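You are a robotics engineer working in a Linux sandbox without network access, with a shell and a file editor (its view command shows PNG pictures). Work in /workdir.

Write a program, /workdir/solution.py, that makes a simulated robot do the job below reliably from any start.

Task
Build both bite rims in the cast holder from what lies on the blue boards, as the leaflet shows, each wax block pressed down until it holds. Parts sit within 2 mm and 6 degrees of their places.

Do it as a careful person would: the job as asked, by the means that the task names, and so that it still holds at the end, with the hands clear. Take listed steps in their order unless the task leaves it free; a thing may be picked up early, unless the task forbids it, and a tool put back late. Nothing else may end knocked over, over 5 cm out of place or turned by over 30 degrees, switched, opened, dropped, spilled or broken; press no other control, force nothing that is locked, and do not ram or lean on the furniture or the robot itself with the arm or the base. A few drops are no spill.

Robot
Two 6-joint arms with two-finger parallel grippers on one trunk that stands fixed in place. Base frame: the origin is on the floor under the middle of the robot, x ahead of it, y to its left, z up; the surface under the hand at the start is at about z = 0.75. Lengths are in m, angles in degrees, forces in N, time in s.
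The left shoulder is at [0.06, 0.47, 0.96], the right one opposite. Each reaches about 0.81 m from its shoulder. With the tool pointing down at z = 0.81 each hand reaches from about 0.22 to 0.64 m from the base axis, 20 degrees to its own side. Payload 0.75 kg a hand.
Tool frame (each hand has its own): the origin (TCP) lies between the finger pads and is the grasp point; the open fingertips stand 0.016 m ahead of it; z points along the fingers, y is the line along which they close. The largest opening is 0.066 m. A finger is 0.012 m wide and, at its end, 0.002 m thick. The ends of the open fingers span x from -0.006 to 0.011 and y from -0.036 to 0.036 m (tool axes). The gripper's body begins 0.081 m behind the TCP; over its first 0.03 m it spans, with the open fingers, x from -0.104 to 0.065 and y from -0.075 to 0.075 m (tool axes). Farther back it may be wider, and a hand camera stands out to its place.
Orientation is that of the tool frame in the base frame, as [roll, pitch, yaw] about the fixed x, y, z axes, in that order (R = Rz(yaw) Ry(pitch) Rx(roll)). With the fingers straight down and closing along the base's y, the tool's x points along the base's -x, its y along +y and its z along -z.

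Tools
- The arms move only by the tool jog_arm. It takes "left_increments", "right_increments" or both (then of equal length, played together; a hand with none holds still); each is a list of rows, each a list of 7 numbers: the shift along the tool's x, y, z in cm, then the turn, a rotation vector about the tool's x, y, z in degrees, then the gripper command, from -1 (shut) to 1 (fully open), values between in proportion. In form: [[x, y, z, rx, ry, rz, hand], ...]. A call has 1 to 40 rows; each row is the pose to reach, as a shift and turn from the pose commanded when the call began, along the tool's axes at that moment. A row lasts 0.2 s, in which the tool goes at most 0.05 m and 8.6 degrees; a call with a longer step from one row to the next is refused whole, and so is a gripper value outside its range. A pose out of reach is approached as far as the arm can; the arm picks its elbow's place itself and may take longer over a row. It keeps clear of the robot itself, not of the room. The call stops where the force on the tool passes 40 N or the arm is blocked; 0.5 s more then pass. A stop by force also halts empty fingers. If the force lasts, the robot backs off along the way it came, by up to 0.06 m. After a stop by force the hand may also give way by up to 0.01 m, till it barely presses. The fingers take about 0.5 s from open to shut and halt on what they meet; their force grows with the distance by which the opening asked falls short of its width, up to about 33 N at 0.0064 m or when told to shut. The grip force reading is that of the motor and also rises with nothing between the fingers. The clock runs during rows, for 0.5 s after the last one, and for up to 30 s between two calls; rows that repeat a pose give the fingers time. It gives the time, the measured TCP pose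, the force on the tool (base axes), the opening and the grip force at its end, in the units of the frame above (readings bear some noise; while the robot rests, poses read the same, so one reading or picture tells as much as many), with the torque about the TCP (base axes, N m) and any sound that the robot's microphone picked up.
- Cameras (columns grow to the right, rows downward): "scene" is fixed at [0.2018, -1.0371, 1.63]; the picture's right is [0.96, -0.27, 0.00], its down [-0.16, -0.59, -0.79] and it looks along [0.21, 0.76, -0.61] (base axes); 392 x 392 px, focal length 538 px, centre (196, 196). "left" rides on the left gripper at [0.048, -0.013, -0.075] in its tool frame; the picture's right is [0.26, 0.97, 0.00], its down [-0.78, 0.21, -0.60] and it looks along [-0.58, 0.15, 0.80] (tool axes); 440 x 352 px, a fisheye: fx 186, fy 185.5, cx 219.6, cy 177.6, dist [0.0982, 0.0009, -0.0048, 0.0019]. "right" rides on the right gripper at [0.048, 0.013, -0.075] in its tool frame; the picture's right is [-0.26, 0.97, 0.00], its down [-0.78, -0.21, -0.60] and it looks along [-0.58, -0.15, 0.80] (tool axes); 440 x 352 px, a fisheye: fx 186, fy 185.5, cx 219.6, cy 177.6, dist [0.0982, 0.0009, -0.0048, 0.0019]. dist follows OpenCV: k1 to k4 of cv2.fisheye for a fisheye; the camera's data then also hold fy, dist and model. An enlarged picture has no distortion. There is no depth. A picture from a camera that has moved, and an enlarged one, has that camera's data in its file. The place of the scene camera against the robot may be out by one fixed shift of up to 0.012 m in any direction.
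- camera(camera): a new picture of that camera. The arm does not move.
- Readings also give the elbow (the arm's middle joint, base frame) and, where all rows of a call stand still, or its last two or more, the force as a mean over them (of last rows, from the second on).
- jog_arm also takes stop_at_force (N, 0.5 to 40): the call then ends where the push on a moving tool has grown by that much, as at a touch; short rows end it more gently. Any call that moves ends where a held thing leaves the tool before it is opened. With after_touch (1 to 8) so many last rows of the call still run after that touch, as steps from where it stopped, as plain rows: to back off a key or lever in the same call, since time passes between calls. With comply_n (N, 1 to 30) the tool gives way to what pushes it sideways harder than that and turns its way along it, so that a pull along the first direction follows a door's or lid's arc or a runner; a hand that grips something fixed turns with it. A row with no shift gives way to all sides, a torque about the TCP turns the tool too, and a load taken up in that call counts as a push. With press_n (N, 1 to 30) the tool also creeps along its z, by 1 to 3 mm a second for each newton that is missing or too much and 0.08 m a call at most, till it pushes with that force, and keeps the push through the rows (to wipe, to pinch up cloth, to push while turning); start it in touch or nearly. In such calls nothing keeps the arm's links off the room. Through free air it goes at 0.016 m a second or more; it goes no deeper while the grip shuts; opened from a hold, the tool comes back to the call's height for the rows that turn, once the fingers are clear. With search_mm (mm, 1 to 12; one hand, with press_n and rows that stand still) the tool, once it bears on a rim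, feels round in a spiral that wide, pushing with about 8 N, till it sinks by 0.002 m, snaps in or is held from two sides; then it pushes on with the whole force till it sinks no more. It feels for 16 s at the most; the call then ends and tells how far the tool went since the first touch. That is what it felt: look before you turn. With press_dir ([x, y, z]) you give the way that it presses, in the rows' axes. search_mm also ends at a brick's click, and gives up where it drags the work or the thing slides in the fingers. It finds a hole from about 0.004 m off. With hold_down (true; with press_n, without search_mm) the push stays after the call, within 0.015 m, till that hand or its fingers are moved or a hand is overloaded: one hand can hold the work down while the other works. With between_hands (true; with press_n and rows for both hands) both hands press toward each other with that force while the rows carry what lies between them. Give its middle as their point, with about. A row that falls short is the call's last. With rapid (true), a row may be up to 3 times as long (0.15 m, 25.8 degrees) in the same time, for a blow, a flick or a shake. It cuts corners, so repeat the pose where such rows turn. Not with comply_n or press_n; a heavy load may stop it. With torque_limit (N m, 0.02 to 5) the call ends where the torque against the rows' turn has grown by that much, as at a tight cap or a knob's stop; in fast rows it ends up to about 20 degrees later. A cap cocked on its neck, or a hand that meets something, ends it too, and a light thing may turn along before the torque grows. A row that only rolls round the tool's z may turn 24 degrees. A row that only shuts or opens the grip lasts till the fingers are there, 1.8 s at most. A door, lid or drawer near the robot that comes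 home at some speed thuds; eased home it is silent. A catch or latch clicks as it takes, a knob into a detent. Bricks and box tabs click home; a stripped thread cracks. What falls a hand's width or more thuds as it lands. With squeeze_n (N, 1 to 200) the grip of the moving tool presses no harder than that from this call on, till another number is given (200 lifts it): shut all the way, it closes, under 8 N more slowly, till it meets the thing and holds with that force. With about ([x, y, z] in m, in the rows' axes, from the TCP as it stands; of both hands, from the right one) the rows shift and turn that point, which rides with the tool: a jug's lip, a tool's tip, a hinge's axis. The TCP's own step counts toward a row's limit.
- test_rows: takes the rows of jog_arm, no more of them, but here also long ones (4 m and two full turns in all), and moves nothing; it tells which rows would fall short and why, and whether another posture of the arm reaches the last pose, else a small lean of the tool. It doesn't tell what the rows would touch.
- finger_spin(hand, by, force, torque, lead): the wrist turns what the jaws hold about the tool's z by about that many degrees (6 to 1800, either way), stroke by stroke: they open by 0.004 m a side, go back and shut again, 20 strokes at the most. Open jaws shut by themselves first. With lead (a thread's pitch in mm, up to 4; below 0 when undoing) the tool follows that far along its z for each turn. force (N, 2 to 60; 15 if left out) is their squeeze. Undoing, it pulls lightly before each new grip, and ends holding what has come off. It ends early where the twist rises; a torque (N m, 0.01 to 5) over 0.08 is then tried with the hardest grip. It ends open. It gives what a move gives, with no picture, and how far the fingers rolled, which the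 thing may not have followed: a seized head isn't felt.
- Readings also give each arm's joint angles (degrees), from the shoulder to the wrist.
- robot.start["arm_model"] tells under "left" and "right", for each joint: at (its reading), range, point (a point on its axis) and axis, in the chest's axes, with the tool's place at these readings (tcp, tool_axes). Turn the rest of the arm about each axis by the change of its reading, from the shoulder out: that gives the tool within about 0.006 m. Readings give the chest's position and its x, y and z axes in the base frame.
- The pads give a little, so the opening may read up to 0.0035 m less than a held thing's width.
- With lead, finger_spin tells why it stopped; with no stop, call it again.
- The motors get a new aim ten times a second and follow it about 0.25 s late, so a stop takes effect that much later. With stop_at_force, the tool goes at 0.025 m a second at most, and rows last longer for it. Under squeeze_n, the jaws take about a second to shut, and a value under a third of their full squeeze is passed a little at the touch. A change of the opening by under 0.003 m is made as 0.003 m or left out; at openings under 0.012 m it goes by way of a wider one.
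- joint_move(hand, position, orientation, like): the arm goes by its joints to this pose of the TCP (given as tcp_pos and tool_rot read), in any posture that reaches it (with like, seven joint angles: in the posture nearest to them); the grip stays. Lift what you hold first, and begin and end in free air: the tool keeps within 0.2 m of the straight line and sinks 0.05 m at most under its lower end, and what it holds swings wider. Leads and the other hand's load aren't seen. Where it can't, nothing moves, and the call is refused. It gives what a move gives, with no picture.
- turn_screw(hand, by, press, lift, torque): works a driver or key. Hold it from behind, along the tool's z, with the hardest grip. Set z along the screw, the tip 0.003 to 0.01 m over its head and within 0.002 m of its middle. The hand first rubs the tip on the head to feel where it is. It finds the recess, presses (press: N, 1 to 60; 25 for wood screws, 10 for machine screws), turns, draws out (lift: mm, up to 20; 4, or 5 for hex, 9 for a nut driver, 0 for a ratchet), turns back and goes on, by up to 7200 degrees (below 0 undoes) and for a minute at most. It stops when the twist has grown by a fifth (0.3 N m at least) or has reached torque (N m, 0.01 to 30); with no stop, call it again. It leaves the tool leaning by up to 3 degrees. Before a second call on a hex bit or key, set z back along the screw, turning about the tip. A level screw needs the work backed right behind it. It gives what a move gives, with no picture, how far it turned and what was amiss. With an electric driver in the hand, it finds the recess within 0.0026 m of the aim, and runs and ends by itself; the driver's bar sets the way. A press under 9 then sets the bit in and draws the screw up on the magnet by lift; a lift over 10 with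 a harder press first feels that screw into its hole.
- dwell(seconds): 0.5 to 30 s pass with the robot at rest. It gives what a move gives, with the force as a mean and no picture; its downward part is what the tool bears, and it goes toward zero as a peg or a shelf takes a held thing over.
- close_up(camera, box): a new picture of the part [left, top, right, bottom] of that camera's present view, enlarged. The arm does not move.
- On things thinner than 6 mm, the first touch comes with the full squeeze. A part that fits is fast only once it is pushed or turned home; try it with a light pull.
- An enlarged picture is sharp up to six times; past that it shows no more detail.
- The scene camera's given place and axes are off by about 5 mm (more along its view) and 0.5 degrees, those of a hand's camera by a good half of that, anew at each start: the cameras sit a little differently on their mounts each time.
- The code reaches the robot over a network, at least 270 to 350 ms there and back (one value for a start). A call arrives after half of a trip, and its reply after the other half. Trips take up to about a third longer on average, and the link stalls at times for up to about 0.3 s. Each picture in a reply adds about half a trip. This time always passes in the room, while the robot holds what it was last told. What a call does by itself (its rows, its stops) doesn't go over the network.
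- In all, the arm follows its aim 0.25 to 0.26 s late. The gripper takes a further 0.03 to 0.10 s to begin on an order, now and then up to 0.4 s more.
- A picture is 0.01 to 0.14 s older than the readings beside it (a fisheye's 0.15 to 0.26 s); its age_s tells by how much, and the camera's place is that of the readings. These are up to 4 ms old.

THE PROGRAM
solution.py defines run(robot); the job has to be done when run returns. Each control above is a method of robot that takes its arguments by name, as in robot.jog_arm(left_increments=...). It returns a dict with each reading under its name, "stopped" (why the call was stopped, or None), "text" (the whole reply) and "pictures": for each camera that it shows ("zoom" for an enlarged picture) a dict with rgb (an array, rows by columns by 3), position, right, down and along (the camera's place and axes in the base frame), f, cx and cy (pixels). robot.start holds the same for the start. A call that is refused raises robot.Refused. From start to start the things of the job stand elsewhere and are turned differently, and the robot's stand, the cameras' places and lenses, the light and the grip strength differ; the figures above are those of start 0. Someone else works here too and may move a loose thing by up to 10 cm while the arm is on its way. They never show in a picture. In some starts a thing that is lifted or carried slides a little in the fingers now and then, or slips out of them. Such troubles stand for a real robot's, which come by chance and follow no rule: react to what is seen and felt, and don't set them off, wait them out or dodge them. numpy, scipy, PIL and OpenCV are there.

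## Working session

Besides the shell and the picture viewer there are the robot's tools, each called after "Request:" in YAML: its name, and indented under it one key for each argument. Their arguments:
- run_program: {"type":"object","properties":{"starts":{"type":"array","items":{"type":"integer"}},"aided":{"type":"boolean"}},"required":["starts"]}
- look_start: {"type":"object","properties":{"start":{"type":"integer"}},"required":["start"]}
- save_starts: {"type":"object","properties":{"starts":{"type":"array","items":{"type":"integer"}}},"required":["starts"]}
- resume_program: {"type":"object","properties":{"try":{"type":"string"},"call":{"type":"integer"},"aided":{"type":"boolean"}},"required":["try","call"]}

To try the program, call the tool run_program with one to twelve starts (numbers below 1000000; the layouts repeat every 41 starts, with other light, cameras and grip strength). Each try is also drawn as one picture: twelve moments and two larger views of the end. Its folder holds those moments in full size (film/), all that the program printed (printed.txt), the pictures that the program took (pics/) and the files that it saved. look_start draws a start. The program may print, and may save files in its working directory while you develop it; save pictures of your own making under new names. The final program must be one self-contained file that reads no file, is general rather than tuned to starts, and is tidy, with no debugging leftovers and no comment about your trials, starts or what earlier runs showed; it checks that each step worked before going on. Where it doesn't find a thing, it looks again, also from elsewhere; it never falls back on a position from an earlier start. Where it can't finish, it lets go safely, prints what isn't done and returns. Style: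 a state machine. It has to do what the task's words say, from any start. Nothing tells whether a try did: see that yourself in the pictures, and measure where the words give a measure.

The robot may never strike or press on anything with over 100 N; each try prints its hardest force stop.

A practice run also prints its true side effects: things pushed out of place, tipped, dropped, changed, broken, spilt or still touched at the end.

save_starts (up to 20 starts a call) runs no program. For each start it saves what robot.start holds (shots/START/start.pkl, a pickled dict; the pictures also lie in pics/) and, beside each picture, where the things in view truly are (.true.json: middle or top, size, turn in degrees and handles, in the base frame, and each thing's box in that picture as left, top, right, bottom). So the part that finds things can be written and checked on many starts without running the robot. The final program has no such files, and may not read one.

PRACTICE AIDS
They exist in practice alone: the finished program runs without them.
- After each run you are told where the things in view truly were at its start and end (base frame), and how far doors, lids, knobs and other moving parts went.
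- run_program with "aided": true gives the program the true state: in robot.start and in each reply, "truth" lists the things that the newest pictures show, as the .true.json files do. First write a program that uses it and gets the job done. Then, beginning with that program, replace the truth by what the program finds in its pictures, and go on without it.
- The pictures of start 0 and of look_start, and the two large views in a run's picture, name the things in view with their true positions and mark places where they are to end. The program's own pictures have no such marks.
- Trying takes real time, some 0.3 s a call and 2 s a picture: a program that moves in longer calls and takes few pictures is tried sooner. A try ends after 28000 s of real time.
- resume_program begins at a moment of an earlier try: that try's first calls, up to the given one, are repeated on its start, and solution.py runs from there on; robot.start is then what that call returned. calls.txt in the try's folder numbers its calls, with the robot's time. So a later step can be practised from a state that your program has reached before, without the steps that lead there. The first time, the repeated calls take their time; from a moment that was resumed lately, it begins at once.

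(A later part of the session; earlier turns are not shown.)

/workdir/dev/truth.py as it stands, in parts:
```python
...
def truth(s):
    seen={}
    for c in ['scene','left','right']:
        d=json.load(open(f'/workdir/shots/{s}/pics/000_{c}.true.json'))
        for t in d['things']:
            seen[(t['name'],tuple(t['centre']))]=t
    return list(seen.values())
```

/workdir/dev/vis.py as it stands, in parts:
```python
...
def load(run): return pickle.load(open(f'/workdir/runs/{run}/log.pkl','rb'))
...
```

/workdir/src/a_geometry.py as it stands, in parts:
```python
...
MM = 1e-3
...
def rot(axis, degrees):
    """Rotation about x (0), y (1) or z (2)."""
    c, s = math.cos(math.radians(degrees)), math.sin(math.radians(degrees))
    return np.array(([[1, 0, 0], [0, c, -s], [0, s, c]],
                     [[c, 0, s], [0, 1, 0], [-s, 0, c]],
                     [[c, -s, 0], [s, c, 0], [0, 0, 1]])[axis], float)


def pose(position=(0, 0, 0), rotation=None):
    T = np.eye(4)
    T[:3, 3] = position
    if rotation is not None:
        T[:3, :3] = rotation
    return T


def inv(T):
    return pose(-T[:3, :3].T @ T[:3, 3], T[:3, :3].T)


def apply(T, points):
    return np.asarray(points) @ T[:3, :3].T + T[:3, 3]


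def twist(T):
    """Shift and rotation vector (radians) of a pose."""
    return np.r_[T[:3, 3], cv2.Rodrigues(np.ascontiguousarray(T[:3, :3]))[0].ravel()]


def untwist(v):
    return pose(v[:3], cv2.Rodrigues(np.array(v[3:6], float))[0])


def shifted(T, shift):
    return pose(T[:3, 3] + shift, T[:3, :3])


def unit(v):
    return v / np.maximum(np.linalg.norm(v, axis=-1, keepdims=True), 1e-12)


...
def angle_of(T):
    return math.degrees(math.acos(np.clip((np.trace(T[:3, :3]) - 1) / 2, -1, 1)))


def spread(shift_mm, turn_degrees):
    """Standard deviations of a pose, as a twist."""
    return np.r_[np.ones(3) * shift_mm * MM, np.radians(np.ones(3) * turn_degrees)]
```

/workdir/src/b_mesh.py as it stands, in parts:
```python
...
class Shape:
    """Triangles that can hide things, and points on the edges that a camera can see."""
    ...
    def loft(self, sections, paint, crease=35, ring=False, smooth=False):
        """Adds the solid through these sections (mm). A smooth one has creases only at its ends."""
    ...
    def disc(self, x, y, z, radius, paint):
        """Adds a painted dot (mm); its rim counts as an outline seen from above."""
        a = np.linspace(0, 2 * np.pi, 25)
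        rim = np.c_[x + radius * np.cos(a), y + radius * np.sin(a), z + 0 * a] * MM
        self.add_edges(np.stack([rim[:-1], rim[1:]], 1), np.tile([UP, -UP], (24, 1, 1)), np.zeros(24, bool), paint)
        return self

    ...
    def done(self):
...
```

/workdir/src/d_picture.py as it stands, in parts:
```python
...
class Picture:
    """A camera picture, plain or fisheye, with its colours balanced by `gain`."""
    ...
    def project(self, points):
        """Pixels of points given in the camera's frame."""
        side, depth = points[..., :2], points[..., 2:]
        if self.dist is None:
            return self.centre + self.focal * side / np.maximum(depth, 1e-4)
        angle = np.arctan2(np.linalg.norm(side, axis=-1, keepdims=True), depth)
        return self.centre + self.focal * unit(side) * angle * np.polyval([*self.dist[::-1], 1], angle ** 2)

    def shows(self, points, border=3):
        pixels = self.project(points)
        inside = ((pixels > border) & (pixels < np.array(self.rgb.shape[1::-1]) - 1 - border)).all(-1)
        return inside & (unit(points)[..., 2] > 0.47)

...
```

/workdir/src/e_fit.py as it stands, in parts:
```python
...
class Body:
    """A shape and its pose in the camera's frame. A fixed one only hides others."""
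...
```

```bash
cd /workdir && cat > src/c_parts.py <<'E'

# ------------------------------------------------------------------ the things of the job
# Sizes are in mm. In each thing's own frame z is up from its underside and the arch's front lies toward -y.

LEG, ARCH_DEPTH, ARCH_ORIGIN, LEG_END = 19.7, 20.9, 0.5, 26.1
POCKET, POCKET_FLOOR, PLATE_LIFT, PLATE_HEIGHT = 45, 12, 15.4, 9.6
WHOLE_ARCH = np.linspace(0, 180, 19)


def mirrored(half):
    half = np.array(half, float)
    return np.r_[half, half[::-1] * [-1, 1]]


def level(outline, z):
    return np.c_[outline, np.full(len(outline), z)]


def inset(outline, by):
    run = unit(np.roll(outline, -1, 0) - outline)
    out = np.c_[run[:, 1], -run[:, 0]] * np.sign(cv2.contourArea(outline.astype(np.float32), True))
    before = np.roll(out, 1, 0)
    return outline - by * (out + before) / (1 + (out * before).sum(1, keepdims=True))


def on_arch(angle):
    """A point of the arch's centre line and the outward direction there."""
    c, s = math.cos(math.radians(angle)), math.sin(math.radians(angle))
    return np.array([LEG * c, ARCH_ORIGIN - ARCH_DEPTH * s]), unit(np.array([ARCH_DEPTH * c, -LEG * s]))


def swept(profile, angles, legs=True):
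    """Sections of a profile (outward, up) along the arch, and along the legs that join it."""
    stations = [on_arch(angle) for angle in angles]
    if legs and angles[0] == 0:
        stations.insert(0, (np.array([LEG, LEG_END]), stations[0][1]))
    if legs and angles[-1] == 180:
        stations.append((np.array([-LEG, LEG_END]), stations[-1][1]))
    return np.array([[(*(centre + out * r), z) for r, z in profile] for centre, out in stations])


def holder_shape():
    turn = np.radians(np.linspace(0, 90, 5))
    corner = np.c_[79.6 + 7.7 * np.cos(turn), 34.7 + 7.7 * np.sin(turn)]
    plate = mirrored(np.r_[corner[::-1], corner * [1, -1]])
    shape = Shape().loft([level(plate, 0), level(plate, POCKET_FLOOR - 0.2)], "metal", crease=40)
    wall = mirrored([(26.7, 33), (33, 26.7), (33, 0.6), (28.6, -15.8), (18.3, -27.2), (6.9, -31.8)])
    for x, paint in ((-POCKET, "mint"), (POCKET, "yellow")):
        rim = wall + [x, 0]
        shape.loft([level(rim, 11.8), level(rim, 16), level(inset(rim, 2.6), 16), level(inset(rim, 2.9), 11.8)],
                   "black", crease=180, ring=True)
        shape.disc(x, 3.1, 11.8, 11, paint).disc(x - 16, -36.9, 11.8, 3.8, paint)
    return shape.done()


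def cast_shape(paint, teeth):
    base = mirrored([(25, 29), (29, 25), (29, 0.8), (25, -14), (16, -24), (6.1, -28)])
    shape = Shape().loft([level(inset(base, 0.6), 0), level(base, 0.6), level(base, 13)], paint, crease=50)
    shape.loft(swept(mirrored([(7.6, 12.8), (3.8, 21.5), (2.4, 22.8)]), WHOLE_ARCH), paint, smooth=True)
    if teeth:
        shape.loft(swept(mirrored([(3.5, 20), (4, 28), (1.5, 32)]), np.linspace(43, 137, 7)), None)
    return shape.done()


def baseplate_shape(paint, palate):
    outside = mirrored([(8.3, 0), (6.6, PLATE_HEIGHT - 1), (5.6, PLATE_HEIGHT)])
    channel = np.r_[outside, mirrored([(6.5, 0), (4.7, PLATE_HEIGHT - 2)])[::-1]]
    shape = Shape()
    if palate:
        edge = swept([(-7.4, 0)], WHOLE_ARCH[::3])[:, 0, :2]
        shape.loft(swept(channel, WHOLE_ARCH), paint, smooth=True).loft([level(edge, 0.6), level(edge, 1.5)], paint)
    else:
        shape.loft(swept(channel, np.linspace(0, 44, 5)), paint, smooth=True)
        shape.loft(swept(channel, np.linspace(136, 180, 5)), paint, smooth=True)
        shape.loft(swept([(-7, 0), (-5, 6), (-7.9, 6), (-9.8, 0)], np.linspace(44, 136, 9)), paint, smooth=True)
    return shape.done()


def curved_shape():
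    profile = mirrored([(4.6, 0), (5, 0.4), (5, 11.4), (4.4, 12)])
    return Shape().loft(swept(profile, WHOLE_ARCH, legs=False), "red", smooth=True).done()


def bar_shape(paint, length):
    outline = mirrored([(5, length / 2), (5, -length / 2)])
    return Shape().loft([level(outline, 0), level(outline, 11.2), level(inset(outline, 0.8), 12)], paint, 40).done()


@functools.lru_cache(maxsize=None)
def fingers_shape(opening):
    """Both fingers in the tool's frame, this many mm apart."""
    shape, turn = Shape(), np.radians(np.arange(0, 360, 30))
    for side in (1, -1):
        tip = [(-1.5, 0.2, 16.3), (8.2, 0.2, 16.3), (8.2, 1.5, 16.3), (-1.5, 1.5, 16.3)]
        root = [(-27.7, 7.3, -58), (23.7, 7.3, -58), (23.7, 32.1, -58), (-27.7, 22, -58)]
        knuckle = [np.c_[22.3 + 5.6 * np.sin(turn), y + 0 * turn, -49.5 + 5.6 * np.cos(turn)] for y in (7.3, 25.1)]
        for sections, paint in (([tip, root], "black"), (knuckle, None)):
            shape.loft((np.array(sections) + [0, opening / 2, 0]) * [1, side, 1], paint, crease=180)
    return shape.done()


HOLDER = holder_shape()
E
cat > src/f_arm.py <<'E'

# ------------------------------------------------------------------ arms

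UPPER_ARM, FOREARM, HAND = np.array([0.05955, 0, 0.3]), 0.3, 0.19974
DOWN = rot(0, 180)
TIP = np.array([3.3, 0, 16.3]) * MM
WIDEST = 66 * MM
BODY = np.array([(x, y, z) for z in (-0.081, -0.111)
                 for x, half in ((0.065, 0.03), (0.02, 0.075), (-0.03, 0.075), (-0.067, 0.04), (-0.104, 0.03))
                 for y in (-half, 0, half)])
TABLE = 0.75
CRUISE = TABLE + 0.085


class Setback(Exception):
    """A step did not work out as planned."""


def forward(q):
    """The tool's pose in the shoulder's frame."""
    R = rot(2, q[0]) @ rot(1, q[1])
    elbow = R @ UPPER_ARM
    R = R @ rot(1, q[2])
    wrist = elbow + FOREARM * R[:, 2]
    R = R @ rot(2, q[3]) @ rot(1, q[4]) @ rot(2, q[5])
    return pose(wrist + HAND * R[:, 2], R)


def inverse(T):
    """Joint angles for one or many tool poses in the shoulder's frame."""
    R = T[..., :3, :3]
    x, y, z = np.moveaxis(T[..., :3, 3] - HAND * R[..., 2], -1, 0)
    upper, crank = np.linalg.norm(UPPER_ARM), math.atan2(UPPER_ARM[0], UPPER_ARM[2])
    bend = np.arccos(np.clip((x * x + y * y + z * z - upper ** 2 - FOREARM ** 2) / (2 * upper * FOREARM), -1, 1))
    waist = np.arctan2(y, x)
    rise = np.arctan2(np.hypot(x, y), z) - np.arctan2(FOREARM * np.sin(bend), upper + FOREARM * np.cos(bend))
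    along = np.stack([np.cos(waist) * np.sin(rise + bend), np.sin(waist) * np.sin(rise + bend),
                      np.cos(rise + bend)], -1)
    side = np.stack([-np.sin(waist), np.cos(waist), 0 * waist], -1)
    M = np.stack([np.cross(side, along), side, along], -2) @ R
    return np.degrees(np.stack([waist, rise - crank, bend + crank, np.arctan2(M[..., 1, 2], M[..., 0, 2]),
                                np.arccos(np.clip(M[..., 2, 2], -1, 1)), np.arctan2(M[..., 2, 1], -M[..., 2, 0])], -1))


def strain(q):
    """How awkward one or many postures are; infinite beyond the limits."""
    low, high = np.array([-100, -70, 37, -110, 14, -168]), np.array([100, 68, 158, 110, 120, 168])
    cost = (np.maximum(62 - q[..., 2], 0) / 12) ** 2 + (np.maximum(q[..., 2] - 135, 0) / 10) ** 2
    cost = cost + (np.maximum(30 - q[..., 4], 0) / 12) ** 2 + (np.maximum(abs(q[..., 5]) - 145, 0) / 15) ** 2
    return np.where(((q > low) & (q < high)).all(-1), cost, np.inf)


def steps_between(A, B, shift, turn):
    between = inv(A) @ B
    return max(math.ceil(np.linalg.norm(between[:3, 3]) / shift), math.ceil(angle_of(between) / turn), 1)


class Arm:
    """One arm with its hand and camera. Poses are true ones: the readings corrected by `errors`."""

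    ERROR_SPREAD = np.r_[0.6, 0.6, 0.6, 2.5, 1.5, 3, spread(5, 0.6), spread(3, 0.25)]
    FRICTION = np.array([0.2, 0.8, 0.4, 0.2, 0.3, 0.15])
    JITTER = np.array([0.09, 0.15, 0.11, 0.1, 0.1, 0.1])
    STIFFNESS = np.array([1.0, 4.6, 4.0, 0.7, 1.5, 0.3])

    def __init__(self, robot, side):
        self.robot, self.side = robot, side
        self.sign = 1 if side == "left" else -1
        self.shoulder = pose(np.add(robot.start["arm_model"][side]["point"][1], robot.start["chest position"]))
        self.errors = np.zeros(18)
        self.friction = np.array([self.FRICTION, self.FRICTION])
        self.gain, self.opening, self.aim = 1.0, WIDEST, None
        self.read(robot.start)
        self.mount = inv(self.measured) @ Picture(robot.start["pictures"][side]).T

    def read(self, reply):
        roll, pitch, yaw = reply[f"{self.side}_tool_rot"]
        self.measured = pose(reply[f"{self.side}_tcp_pos"], rot(2, yaw) @ rot(1, pitch) @ rot(0, roll))
        self.q = inverse(inv(self.shoulder) @ self.measured)
        self.width, self.reply = reply[f"{self.side}_grip_width"], reply

    # -- geometry

    def tool(self, q=None):
        return self.shoulder @ untwist(self.errors[6:12]) @ forward((self.q if q is None else q) + self.errors[:6])

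    def lens(self):
        """The camera's pose in the tool's frame."""
        return self.mount @ untwist(self.errors[12:])

    def camera(self, q=None):
        return self.tool(q) @ self.lens()

    def joints(self, T):
        return inverse(inv(self.shoulder @ untwist(self.errors[6:12])) @ T) - self.errors[:6]

    def jacobian(self, point):
        """Shift of a point of the tool (mm) and its turn (degrees), for one degree of each joint."""
        T = self.tool()
        nudged = [self.tool(self.q + 0.01 * axis) for axis in np.eye(6)]
        return np.array([gap_between(T, U, point) for U in nudged]).T / 0.01

    def hull(self):
        return np.r_[BODY, [TIP + [0, side * self.opening / 2, 0] for side in (1, -1)]]

    def fingers(self):
        return Body(fingers_shape(round(self.width / MM)), inv(self.lens()), fixed=True)

    # -- moving

    def sync(self):
        """Makes the commanded pose a known one: the present."""
        reading, T = self.reply, self.measured
        self.read(self.robot.joint_move(hand=self.side, position=reading[f"{self.side}_tcp_pos"],
                                        orientation=reading[f"{self.side}_tool_rot"],
                                        like=reading[f"{self.side}_joint angles"]))
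        self.aim = T

    def sag(self, q):
        reach = forward(np.r_[0, q[1:]])[0, 3]
        return np.array([0, -2.2 * reach, -0.4, 0, 0, 0])

    def play(self, commands):
        """Sends joint commands as rows of tool poses."""
        poses, last = [], inverse(inv(self.shoulder) @ self.aim)
        for command in commands:
            count = steps_between(forward(last), forward(command), 0.04, 7.5)
            poses += [self.shoulder @ forward(q) for q in np.linspace(last, command, count + 1)[1:]]
            last = command
        grip = float(np.interp(self.opening / MM, [0, 26, 66], [-1, -0.2, 1]))
        for first in range(0, len(poses), 40):
            batch = poses[first:first + 40]
            rows = [(twist(inv(self.aim) @ T) / spread(10, 1)).tolist() + [grip] for T in batch]
            self.read(self.robot.jog_arm(**{f"{self.side}_increments": rows}))
            self.aim = self.measured if self.reply["stopped"] else batch[-1]
            if self.reply["stopped"]:
                raise Setback(f"the {self.side} arm was stopped")

    def follow(self, path, learn=False):
        """Follows joint postures, commanding each joint as far ahead as its friction holds it back."""
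        commands, last = [], self.q
        for q in path:
            way = np.sign(q - last) * (abs(q - last) > 0.02)
            commands.append(q + self.sag(q) + way * np.where(way > 0, *self.friction))
            last = q
        self.play(commands + [commands[-1]] * 2 + [last + self.sag(last)])
        if learn:
            short = np.clip(way * (last - self.q), -0.3, 0.3)
            self.friction += 0.5 * short * [way > 0, way < 0]
            self.friction = np.clip(self.friction, 0.2 * self.FRICTION, 2.5 * self.FRICTION)

    def line(self, A, B, step):
        """Postures along the straight way between two tool poses."""
        turn = twist(inv(A) @ B) * [0, 0, 0, 1, 1, 1]
        return [self.joints(shifted(A @ untwist(share * turn), share * (B - A)[:3, 3]))
                for share in np.linspace(0, 1, steps_between(A, B, step, 5) + 1)[1:]]

    def slide(self, T, step=0.01):
        self.follow(self.line(self.tool(), T, step))

    def travel(self, T, load=np.zeros((0, 3))):
        """Goes up, across and down to a tool pose, no farther out than it starts or ends."""
        hull, start = np.r_[self.hull(), load], self.tool()
        outmost = max(apply(start, hull)[:, 0].max(), apply(T, hull)[:, 0].max(), 0.6)

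        def clear(U):
            points = apply(U, hull)
            return shifted(U, [min(outmost - points[:, 0].max(), 0), 0, max(CRUISE - points[:, 2].min(), 0)])

        first, last = self.joints(clear(start)), self.joints(clear(T))
        count = max(math.ceil((abs(last - first) / [3, 3, 4, 6, 6, 7]).max()), 1)
        across = [self.joints(clear(self.tool(q))) for q in np.linspace(first, last, count + 1)[1:]]
        self.follow(self.line(start, clear(start), 0.015) + across + self.line(clear(T), T, 0.015))

    def correction(self, T, point, weights):
        """The joint change toward a tool pose that leaves the least error, given that each moved joint adds some."""
        J, gap = self.jacobian(point) * weights[:, None], gap_between(self.tool(), T, point) * weights
        noise = ((J * self.JITTER) ** 2).sum(0)
        options = []
        for moved in itertools.product((0, 1), repeat=6):
            used = J * moved
            change = np.linalg.solve(used.T @ used + 0.002 * np.eye(6), used.T @ gap)
            options.append((((gap - J @ change) ** 2).sum() + noise @ moved, change))
        return min(options, key=lambda option: option[0])[1]

    def settle(self, T, point=TIP, within=0.7, tries=6):
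        """Corrects until the point of the tool is within so many mm of where the tool pose puts it."""
        weights = np.array([1, 1, 0.6, 0.3, 0.3, 0.5])
        for _ in range(tries):
            if np.linalg.norm(gap_between(self.tool(), T, point) * weights) < within:
                break
            change = self.correction(T, point, weights)
            if not change.any():
                break
            self.follow([self.q + change], learn=True)

    def grip(self, opening):
        self.opening = min(opening, WIDEST)
        self.play([self.q + self.sag(self.q)] * 4)

    def park(self):
        self.travel(pose([0.3, self.sign * 0.47, 1.0], rot(2, 180) @ DOWN))

    # -- looking

    def picture(self):
        return Picture(self.robot.camera(camera=self.side)["pictures"][self.side], self.gain)

    def close_up(self, wide, points):
        """An enlarged picture of these points of the room, which `wide` also shows."""
        pixels = wide.project(apply(inv(self.camera()), points))
        size = np.array(wide.rgb.shape[1::-1])
        half = np.clip(np.ptp(pixels, axis=0).max() / 2 + 14, 40, 120)
        middle = np.clip((pixels.min(0) + pixels.max(0)) / 2, half + size * 0.04, size * 0.96 - half)
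        box = [int(edge) for edge in (*(middle - half), *(middle + half))]
        return Picture(self.robot.close_up(camera=self.side, box=box)["pictures"]["zoom"], self.gain)

    def view(self, target, distance, spin=0, sway=0):
        """A tool pose from which the camera sees the target past the fingers, or None."""
        x, y, _ = target - self.shoulder[:3, 3]
        gaze = unit(np.array([-0.2, 0.05 * self.sign, 1]))
        options = []
        for lean in range(-20, 56, 5):
            R = rot(2, math.degrees(math.atan2(y, x)) + 180) @ rot(1, lean) @ rot(0, sway) @ DOWN @ rot(2, spin)
            T = pose(target - R @ (distance * gaze + self.lens()[:3, 3]), R)
            points = apply(T, self.hull())
            if points[:, 2].min() > TABLE + 0.07 and points[:, 0].max() < 0.63:
                options.append((strain(self.joints(T)) + (lean / 20) ** 2, T))
        cost, T = min(options, key=lambda option: option[0], default=(np.inf, None))
        return T if np.isfinite(cost) else None
E
cat >> src/a_geometry.py <<'E'

def gap_between(A, B, point):
    """How far a point moves (mm) and how its frame turns (degrees) from pose A to pose B, in the room's axes."""
    return np.r_[(apply(B, point) - apply(A, point)) / MM, np.degrees(twist(B @ inv(A))[3:])]

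E
cat > src/0_head.py <<'E'
import functools
import itertools
import math
from dataclasses import dataclass, field

import cv2
import numpy as np
E
cat > dev/hook.py <<'E'

# ---- development only
import pickle as _pk, time as _tm, traceback as _tb
LOG=[];TRUTH={}
class Recorder:
    def __init__(s,robot):
        s._r=robot;s.start=robot.start;s.Refused=robot.Refused;LOG.append(dict(call='start',reply=robot.start))
    def __getattr__(s,name):
        def f(**kw):
            e=dict(call=name,kw=kw,cpu=_tm.process_time(),real=_tm.time());LOG.append(e)
            try: r=getattr(s._r,name)(**kw)
            except s.Refused as x: e['refused']=str(x);raise
            e['reply']=r;TRUTH['last']=r.get('truth',TRUTH.get('last'));return r
        return f
_run=run
def run(robot):
    try: _run(Recorder(robot))
    except Exception: _tb.print_exc()
    finally:
        for e in LOG:
            for p in e.get('reply',{}).get('pictures',{}).values(): p['rgb']=cv2.imencode('.png',np.asarray(p['rgb']))[1]
        _pk.dump(LOG,open('log.pkl','wb'));print('calls',len(LOG),'cpu %.0f'%_tm.process_time())
E
cat > dev/exp7.py <<'E'
def run(robot):
    arms=[Arm(robot,s) for s in('left','right')]
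    for a in arms: a.sync();a.park()
    h=np.array([t for t in robot.start['truth'] if 'holder' in t['name']][0]['centre'])
    for a in arms:
        for x,y in((.27,.48),(.43,.48),(.59,.48),(.59,.28),(.43,.28),(.27,.28),(.27,.08),(.43,.08),(.59,.08)):
            T=a.view(np.array([x,a.sign*y,TABLE]),.26)
            if T is None: print('no view',a.side,x,y);continue
            a.travel(T);w=a.picture();LOG[-1]['tag']='survey';tr=TRUTH['last']
            for t in tr:
                if any(k in t['name'] for k in('wax block','baseplate','jaw cast')) and abs(t['centre'][0]-x)<.08 and abs(t['centre'][1]-a.sign*y)<(.1 if y!=.48 else .1):
                    a.close_up(w,np.array(t['centre'])+np.array([[1,1,0],[-1,-1,0],[1,-1,0],[-1,1,0]])*.035);LOG[-1]['tag']='cand'
        for spin,sway,d in((0,0,.2),(-70,15,.19),(-140,-12,.21),(140,15,.2),(70,-18,.19),(10,20,.21)):
            T=a.view(h,d,spin,sway)
            if T is None: print('no calib view',a.side,spin);continue
            a.travel(T);w=a.picture();LOG[-1]['tag']='holder';a.close_up(w,h+np.array([[1,1,0],[-1,-1,0],[1,-1,0],[-1,1,0]])*.075);LOG[-1]['tag']='holder'
        T=a.tool();e=[]
        for k in range(4):
            U=shifted(T,np.array([[5,3,-4],[-6,4,5],[3,-8,2],[0,0,0]][k])*MM);n=len(LOG);a.slide(U);e0=gap_between(a.tool(),U,TIP);a.settle(U,within=.5);e.append((np.linalg.norm(e0[:3]).round(1).item(),gap_between(a.tool(),U,TIP)[:3].round(1).tolist(),len(LOG)-n))
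        print(a.side,e);a.park()
E
cat src/0_head.py src/a_*.py src/b_*.py src/c_*.py src/d_*.py src/e_*.py src/f_*.py dev/exp7.py dev/hook.py > solution.py
cat > dev/fake.py <<'E'
# kinematic stand-in for the robot, to catch errors before a real try
import sys,pickle,runpy,numpy as np
from scipy.spatial.transform import Rotation as Ro
sys.path.insert(0,'/workdir/dev');from truth import truth
class Fake:
    class Refused(Exception): pass
    def __init__(s,n):
        s.start=pickle.load(open(f'/workdir/shots/{n}/start.pkl','rb'));s.start['truth']=truth(n);s.r=dict(s.start);s.t=0;s.T={}
        for k in('left','right'):
            T=np.eye(4);T[:3,3]=s.r[k+'_tcp_pos'];T[:3,:3]=Ro.from_euler('xyz',s.r[k+'_tool_rot'],degrees=True).as_matrix();s.T[k]=T
    def out(s):
        for k,T in s.T.items(): s.r[k+'_tcp_pos']=list(T[:3,3]);s.r[k+'_tool_rot']=list(Ro.from_matrix(T[:3,:3]).as_euler('xyz',degrees=True))
        return dict(s.r,stopped=None,pictures={})
    def joint_move(s,**k): return s.out()
    def jog_arm(s,**kw):
        for k in('left','right'):
            rows=kw.get(k+'_increments')
            if rows:
                P=np.eye(4);assert len(rows)<=40
                for r in rows:
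                    D=np.eye(4);D[:3,3]=np.array(r[:3])/100;D[:3,:3]=Ro.from_rotvec(r[3:6],degrees=True).as_matrix();d=np.linalg.inv(P)@D;P=D
                    assert np.linalg.norm(d[:3,3])<.05 and np.degrees(Ro.from_matrix(d[:3,:3]).magnitude())<8.6,(r,d)
                s.T[k]=s.T[k]@D;s.t+=.2*len(rows)+.9
        return s.out()
    def camera(s,camera): s.t+=.6;return dict(pictures={camera:dict(s.start['pictures'][camera])},truth=s.start['truth'])
    def close_up(s,camera,box): s.t+=.6;return dict(pictures={'zoom':dict(s.start['pictures'][camera])},truth=s.start['truth'])
if __name__=='__main__':
    import os;os.chdir('/tmp')
    for n in sys.argv[1:]: r=Fake(int(n));runpy.run_path('/workdir/solution.py')['run'](r);print(n,'time',r.t)
E
python dev/fake.py 0 4 5 13 2>&1 | cut -c1-200
```

```text
left [(16.0, [-2.3, 2.4, -15.7], 7), (15.6, [-2.1, 2.3, -15.3], 7), (16.3, [-2.2, 2.3, -16.0], 7), (16.0, [-2.2, 2.4, -15.6], 7)]
right [(14.0, [-1.3, -2.8, -13.6], 7), (13.7, [-1.4, -2.7, -13.3], 7), (13.5, [-1.3, -2.7, -13.2], 7), (13.7, [-1.3, -2.8, -13.4], 7)]
calls 146 cpu 1
0 time 274.99999999999955
no calib view left -70
no calib view left 70
left [(20.5, [-3.0, 2.2, -20.1], 7), (20.0, [-3.0, 1.4, -19.4], 7), (20.8, [-2.8, 2.1, -20.5], 7), (20.4, [-3.1, 1.5, -19.8], 7)]
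no calib view right 70
right [(16.2, [-2.2, -2.6, -15.9], 7), (15.8, [-2.0, -2.5, -15.5], 7), (15.8, [-2.1, -2.5, -15.5], 7), (15.9, [-2.1, -2.6, -15.6], 7)]
calls 137 cpu 2
4 time 263.69999999999965
no calib view left -70
left [(17.0, [-3.6, 1.5, -16.5], 7), (16.5, [-3.4, 1.4, -16.1], 7), (17.2, [-3.4, 1.5, -16.8], 7), (16.9, [-3.5, 1.5, -16.4], 7)]
no calib view right -70
no calib view right 140
no calib view right 70
right [(21.4, [-0.4, -3.5, -20.6], 7), (21.0, [-1.9, -3.0, -20.7], 7), (20.9, [-2.0, -3.1, -20.6], 7), (21.1, [-2.0, -3.1, -20.8], 7)]
calls 134 cpu 3
5 time 252.2999999999996
left [(9.9, [-3.2, 2.0, -9.2], 7), (9.6, [-3.0, 1.9, -8.9], 7), (10.1, [-3.1, 1.7, -9.4], 7), (9.8, [-3.1, 1.9, -9.2], 7)]
no calib view right 70
right [(19.6, [-0.9, -3.5, -19.3], 7), (19.4, [-0.8, -3.2, -19.1], 7), (19.0, [-0.9, -3.3, -18.7], 7), (19.3, [-0.9, -3.4, -19.0], 7)]
calls 144 cpu 4
13 time 274.2999999999996
```

```bash
cd /workdir && sed -i 's/points\[:, 0\].max() < 0.63:/points[:, 0].max() < max(0.62, target[0] + 0.06):/' src/f_arm.py && cat src/0_head.py src/a_*.py src/b_*.py src/c_*.py src/d_*.py src/e_*.py src/f_*.py dev/exp7.py dev/hook.py > solution.py
```

```text
(no output)
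```

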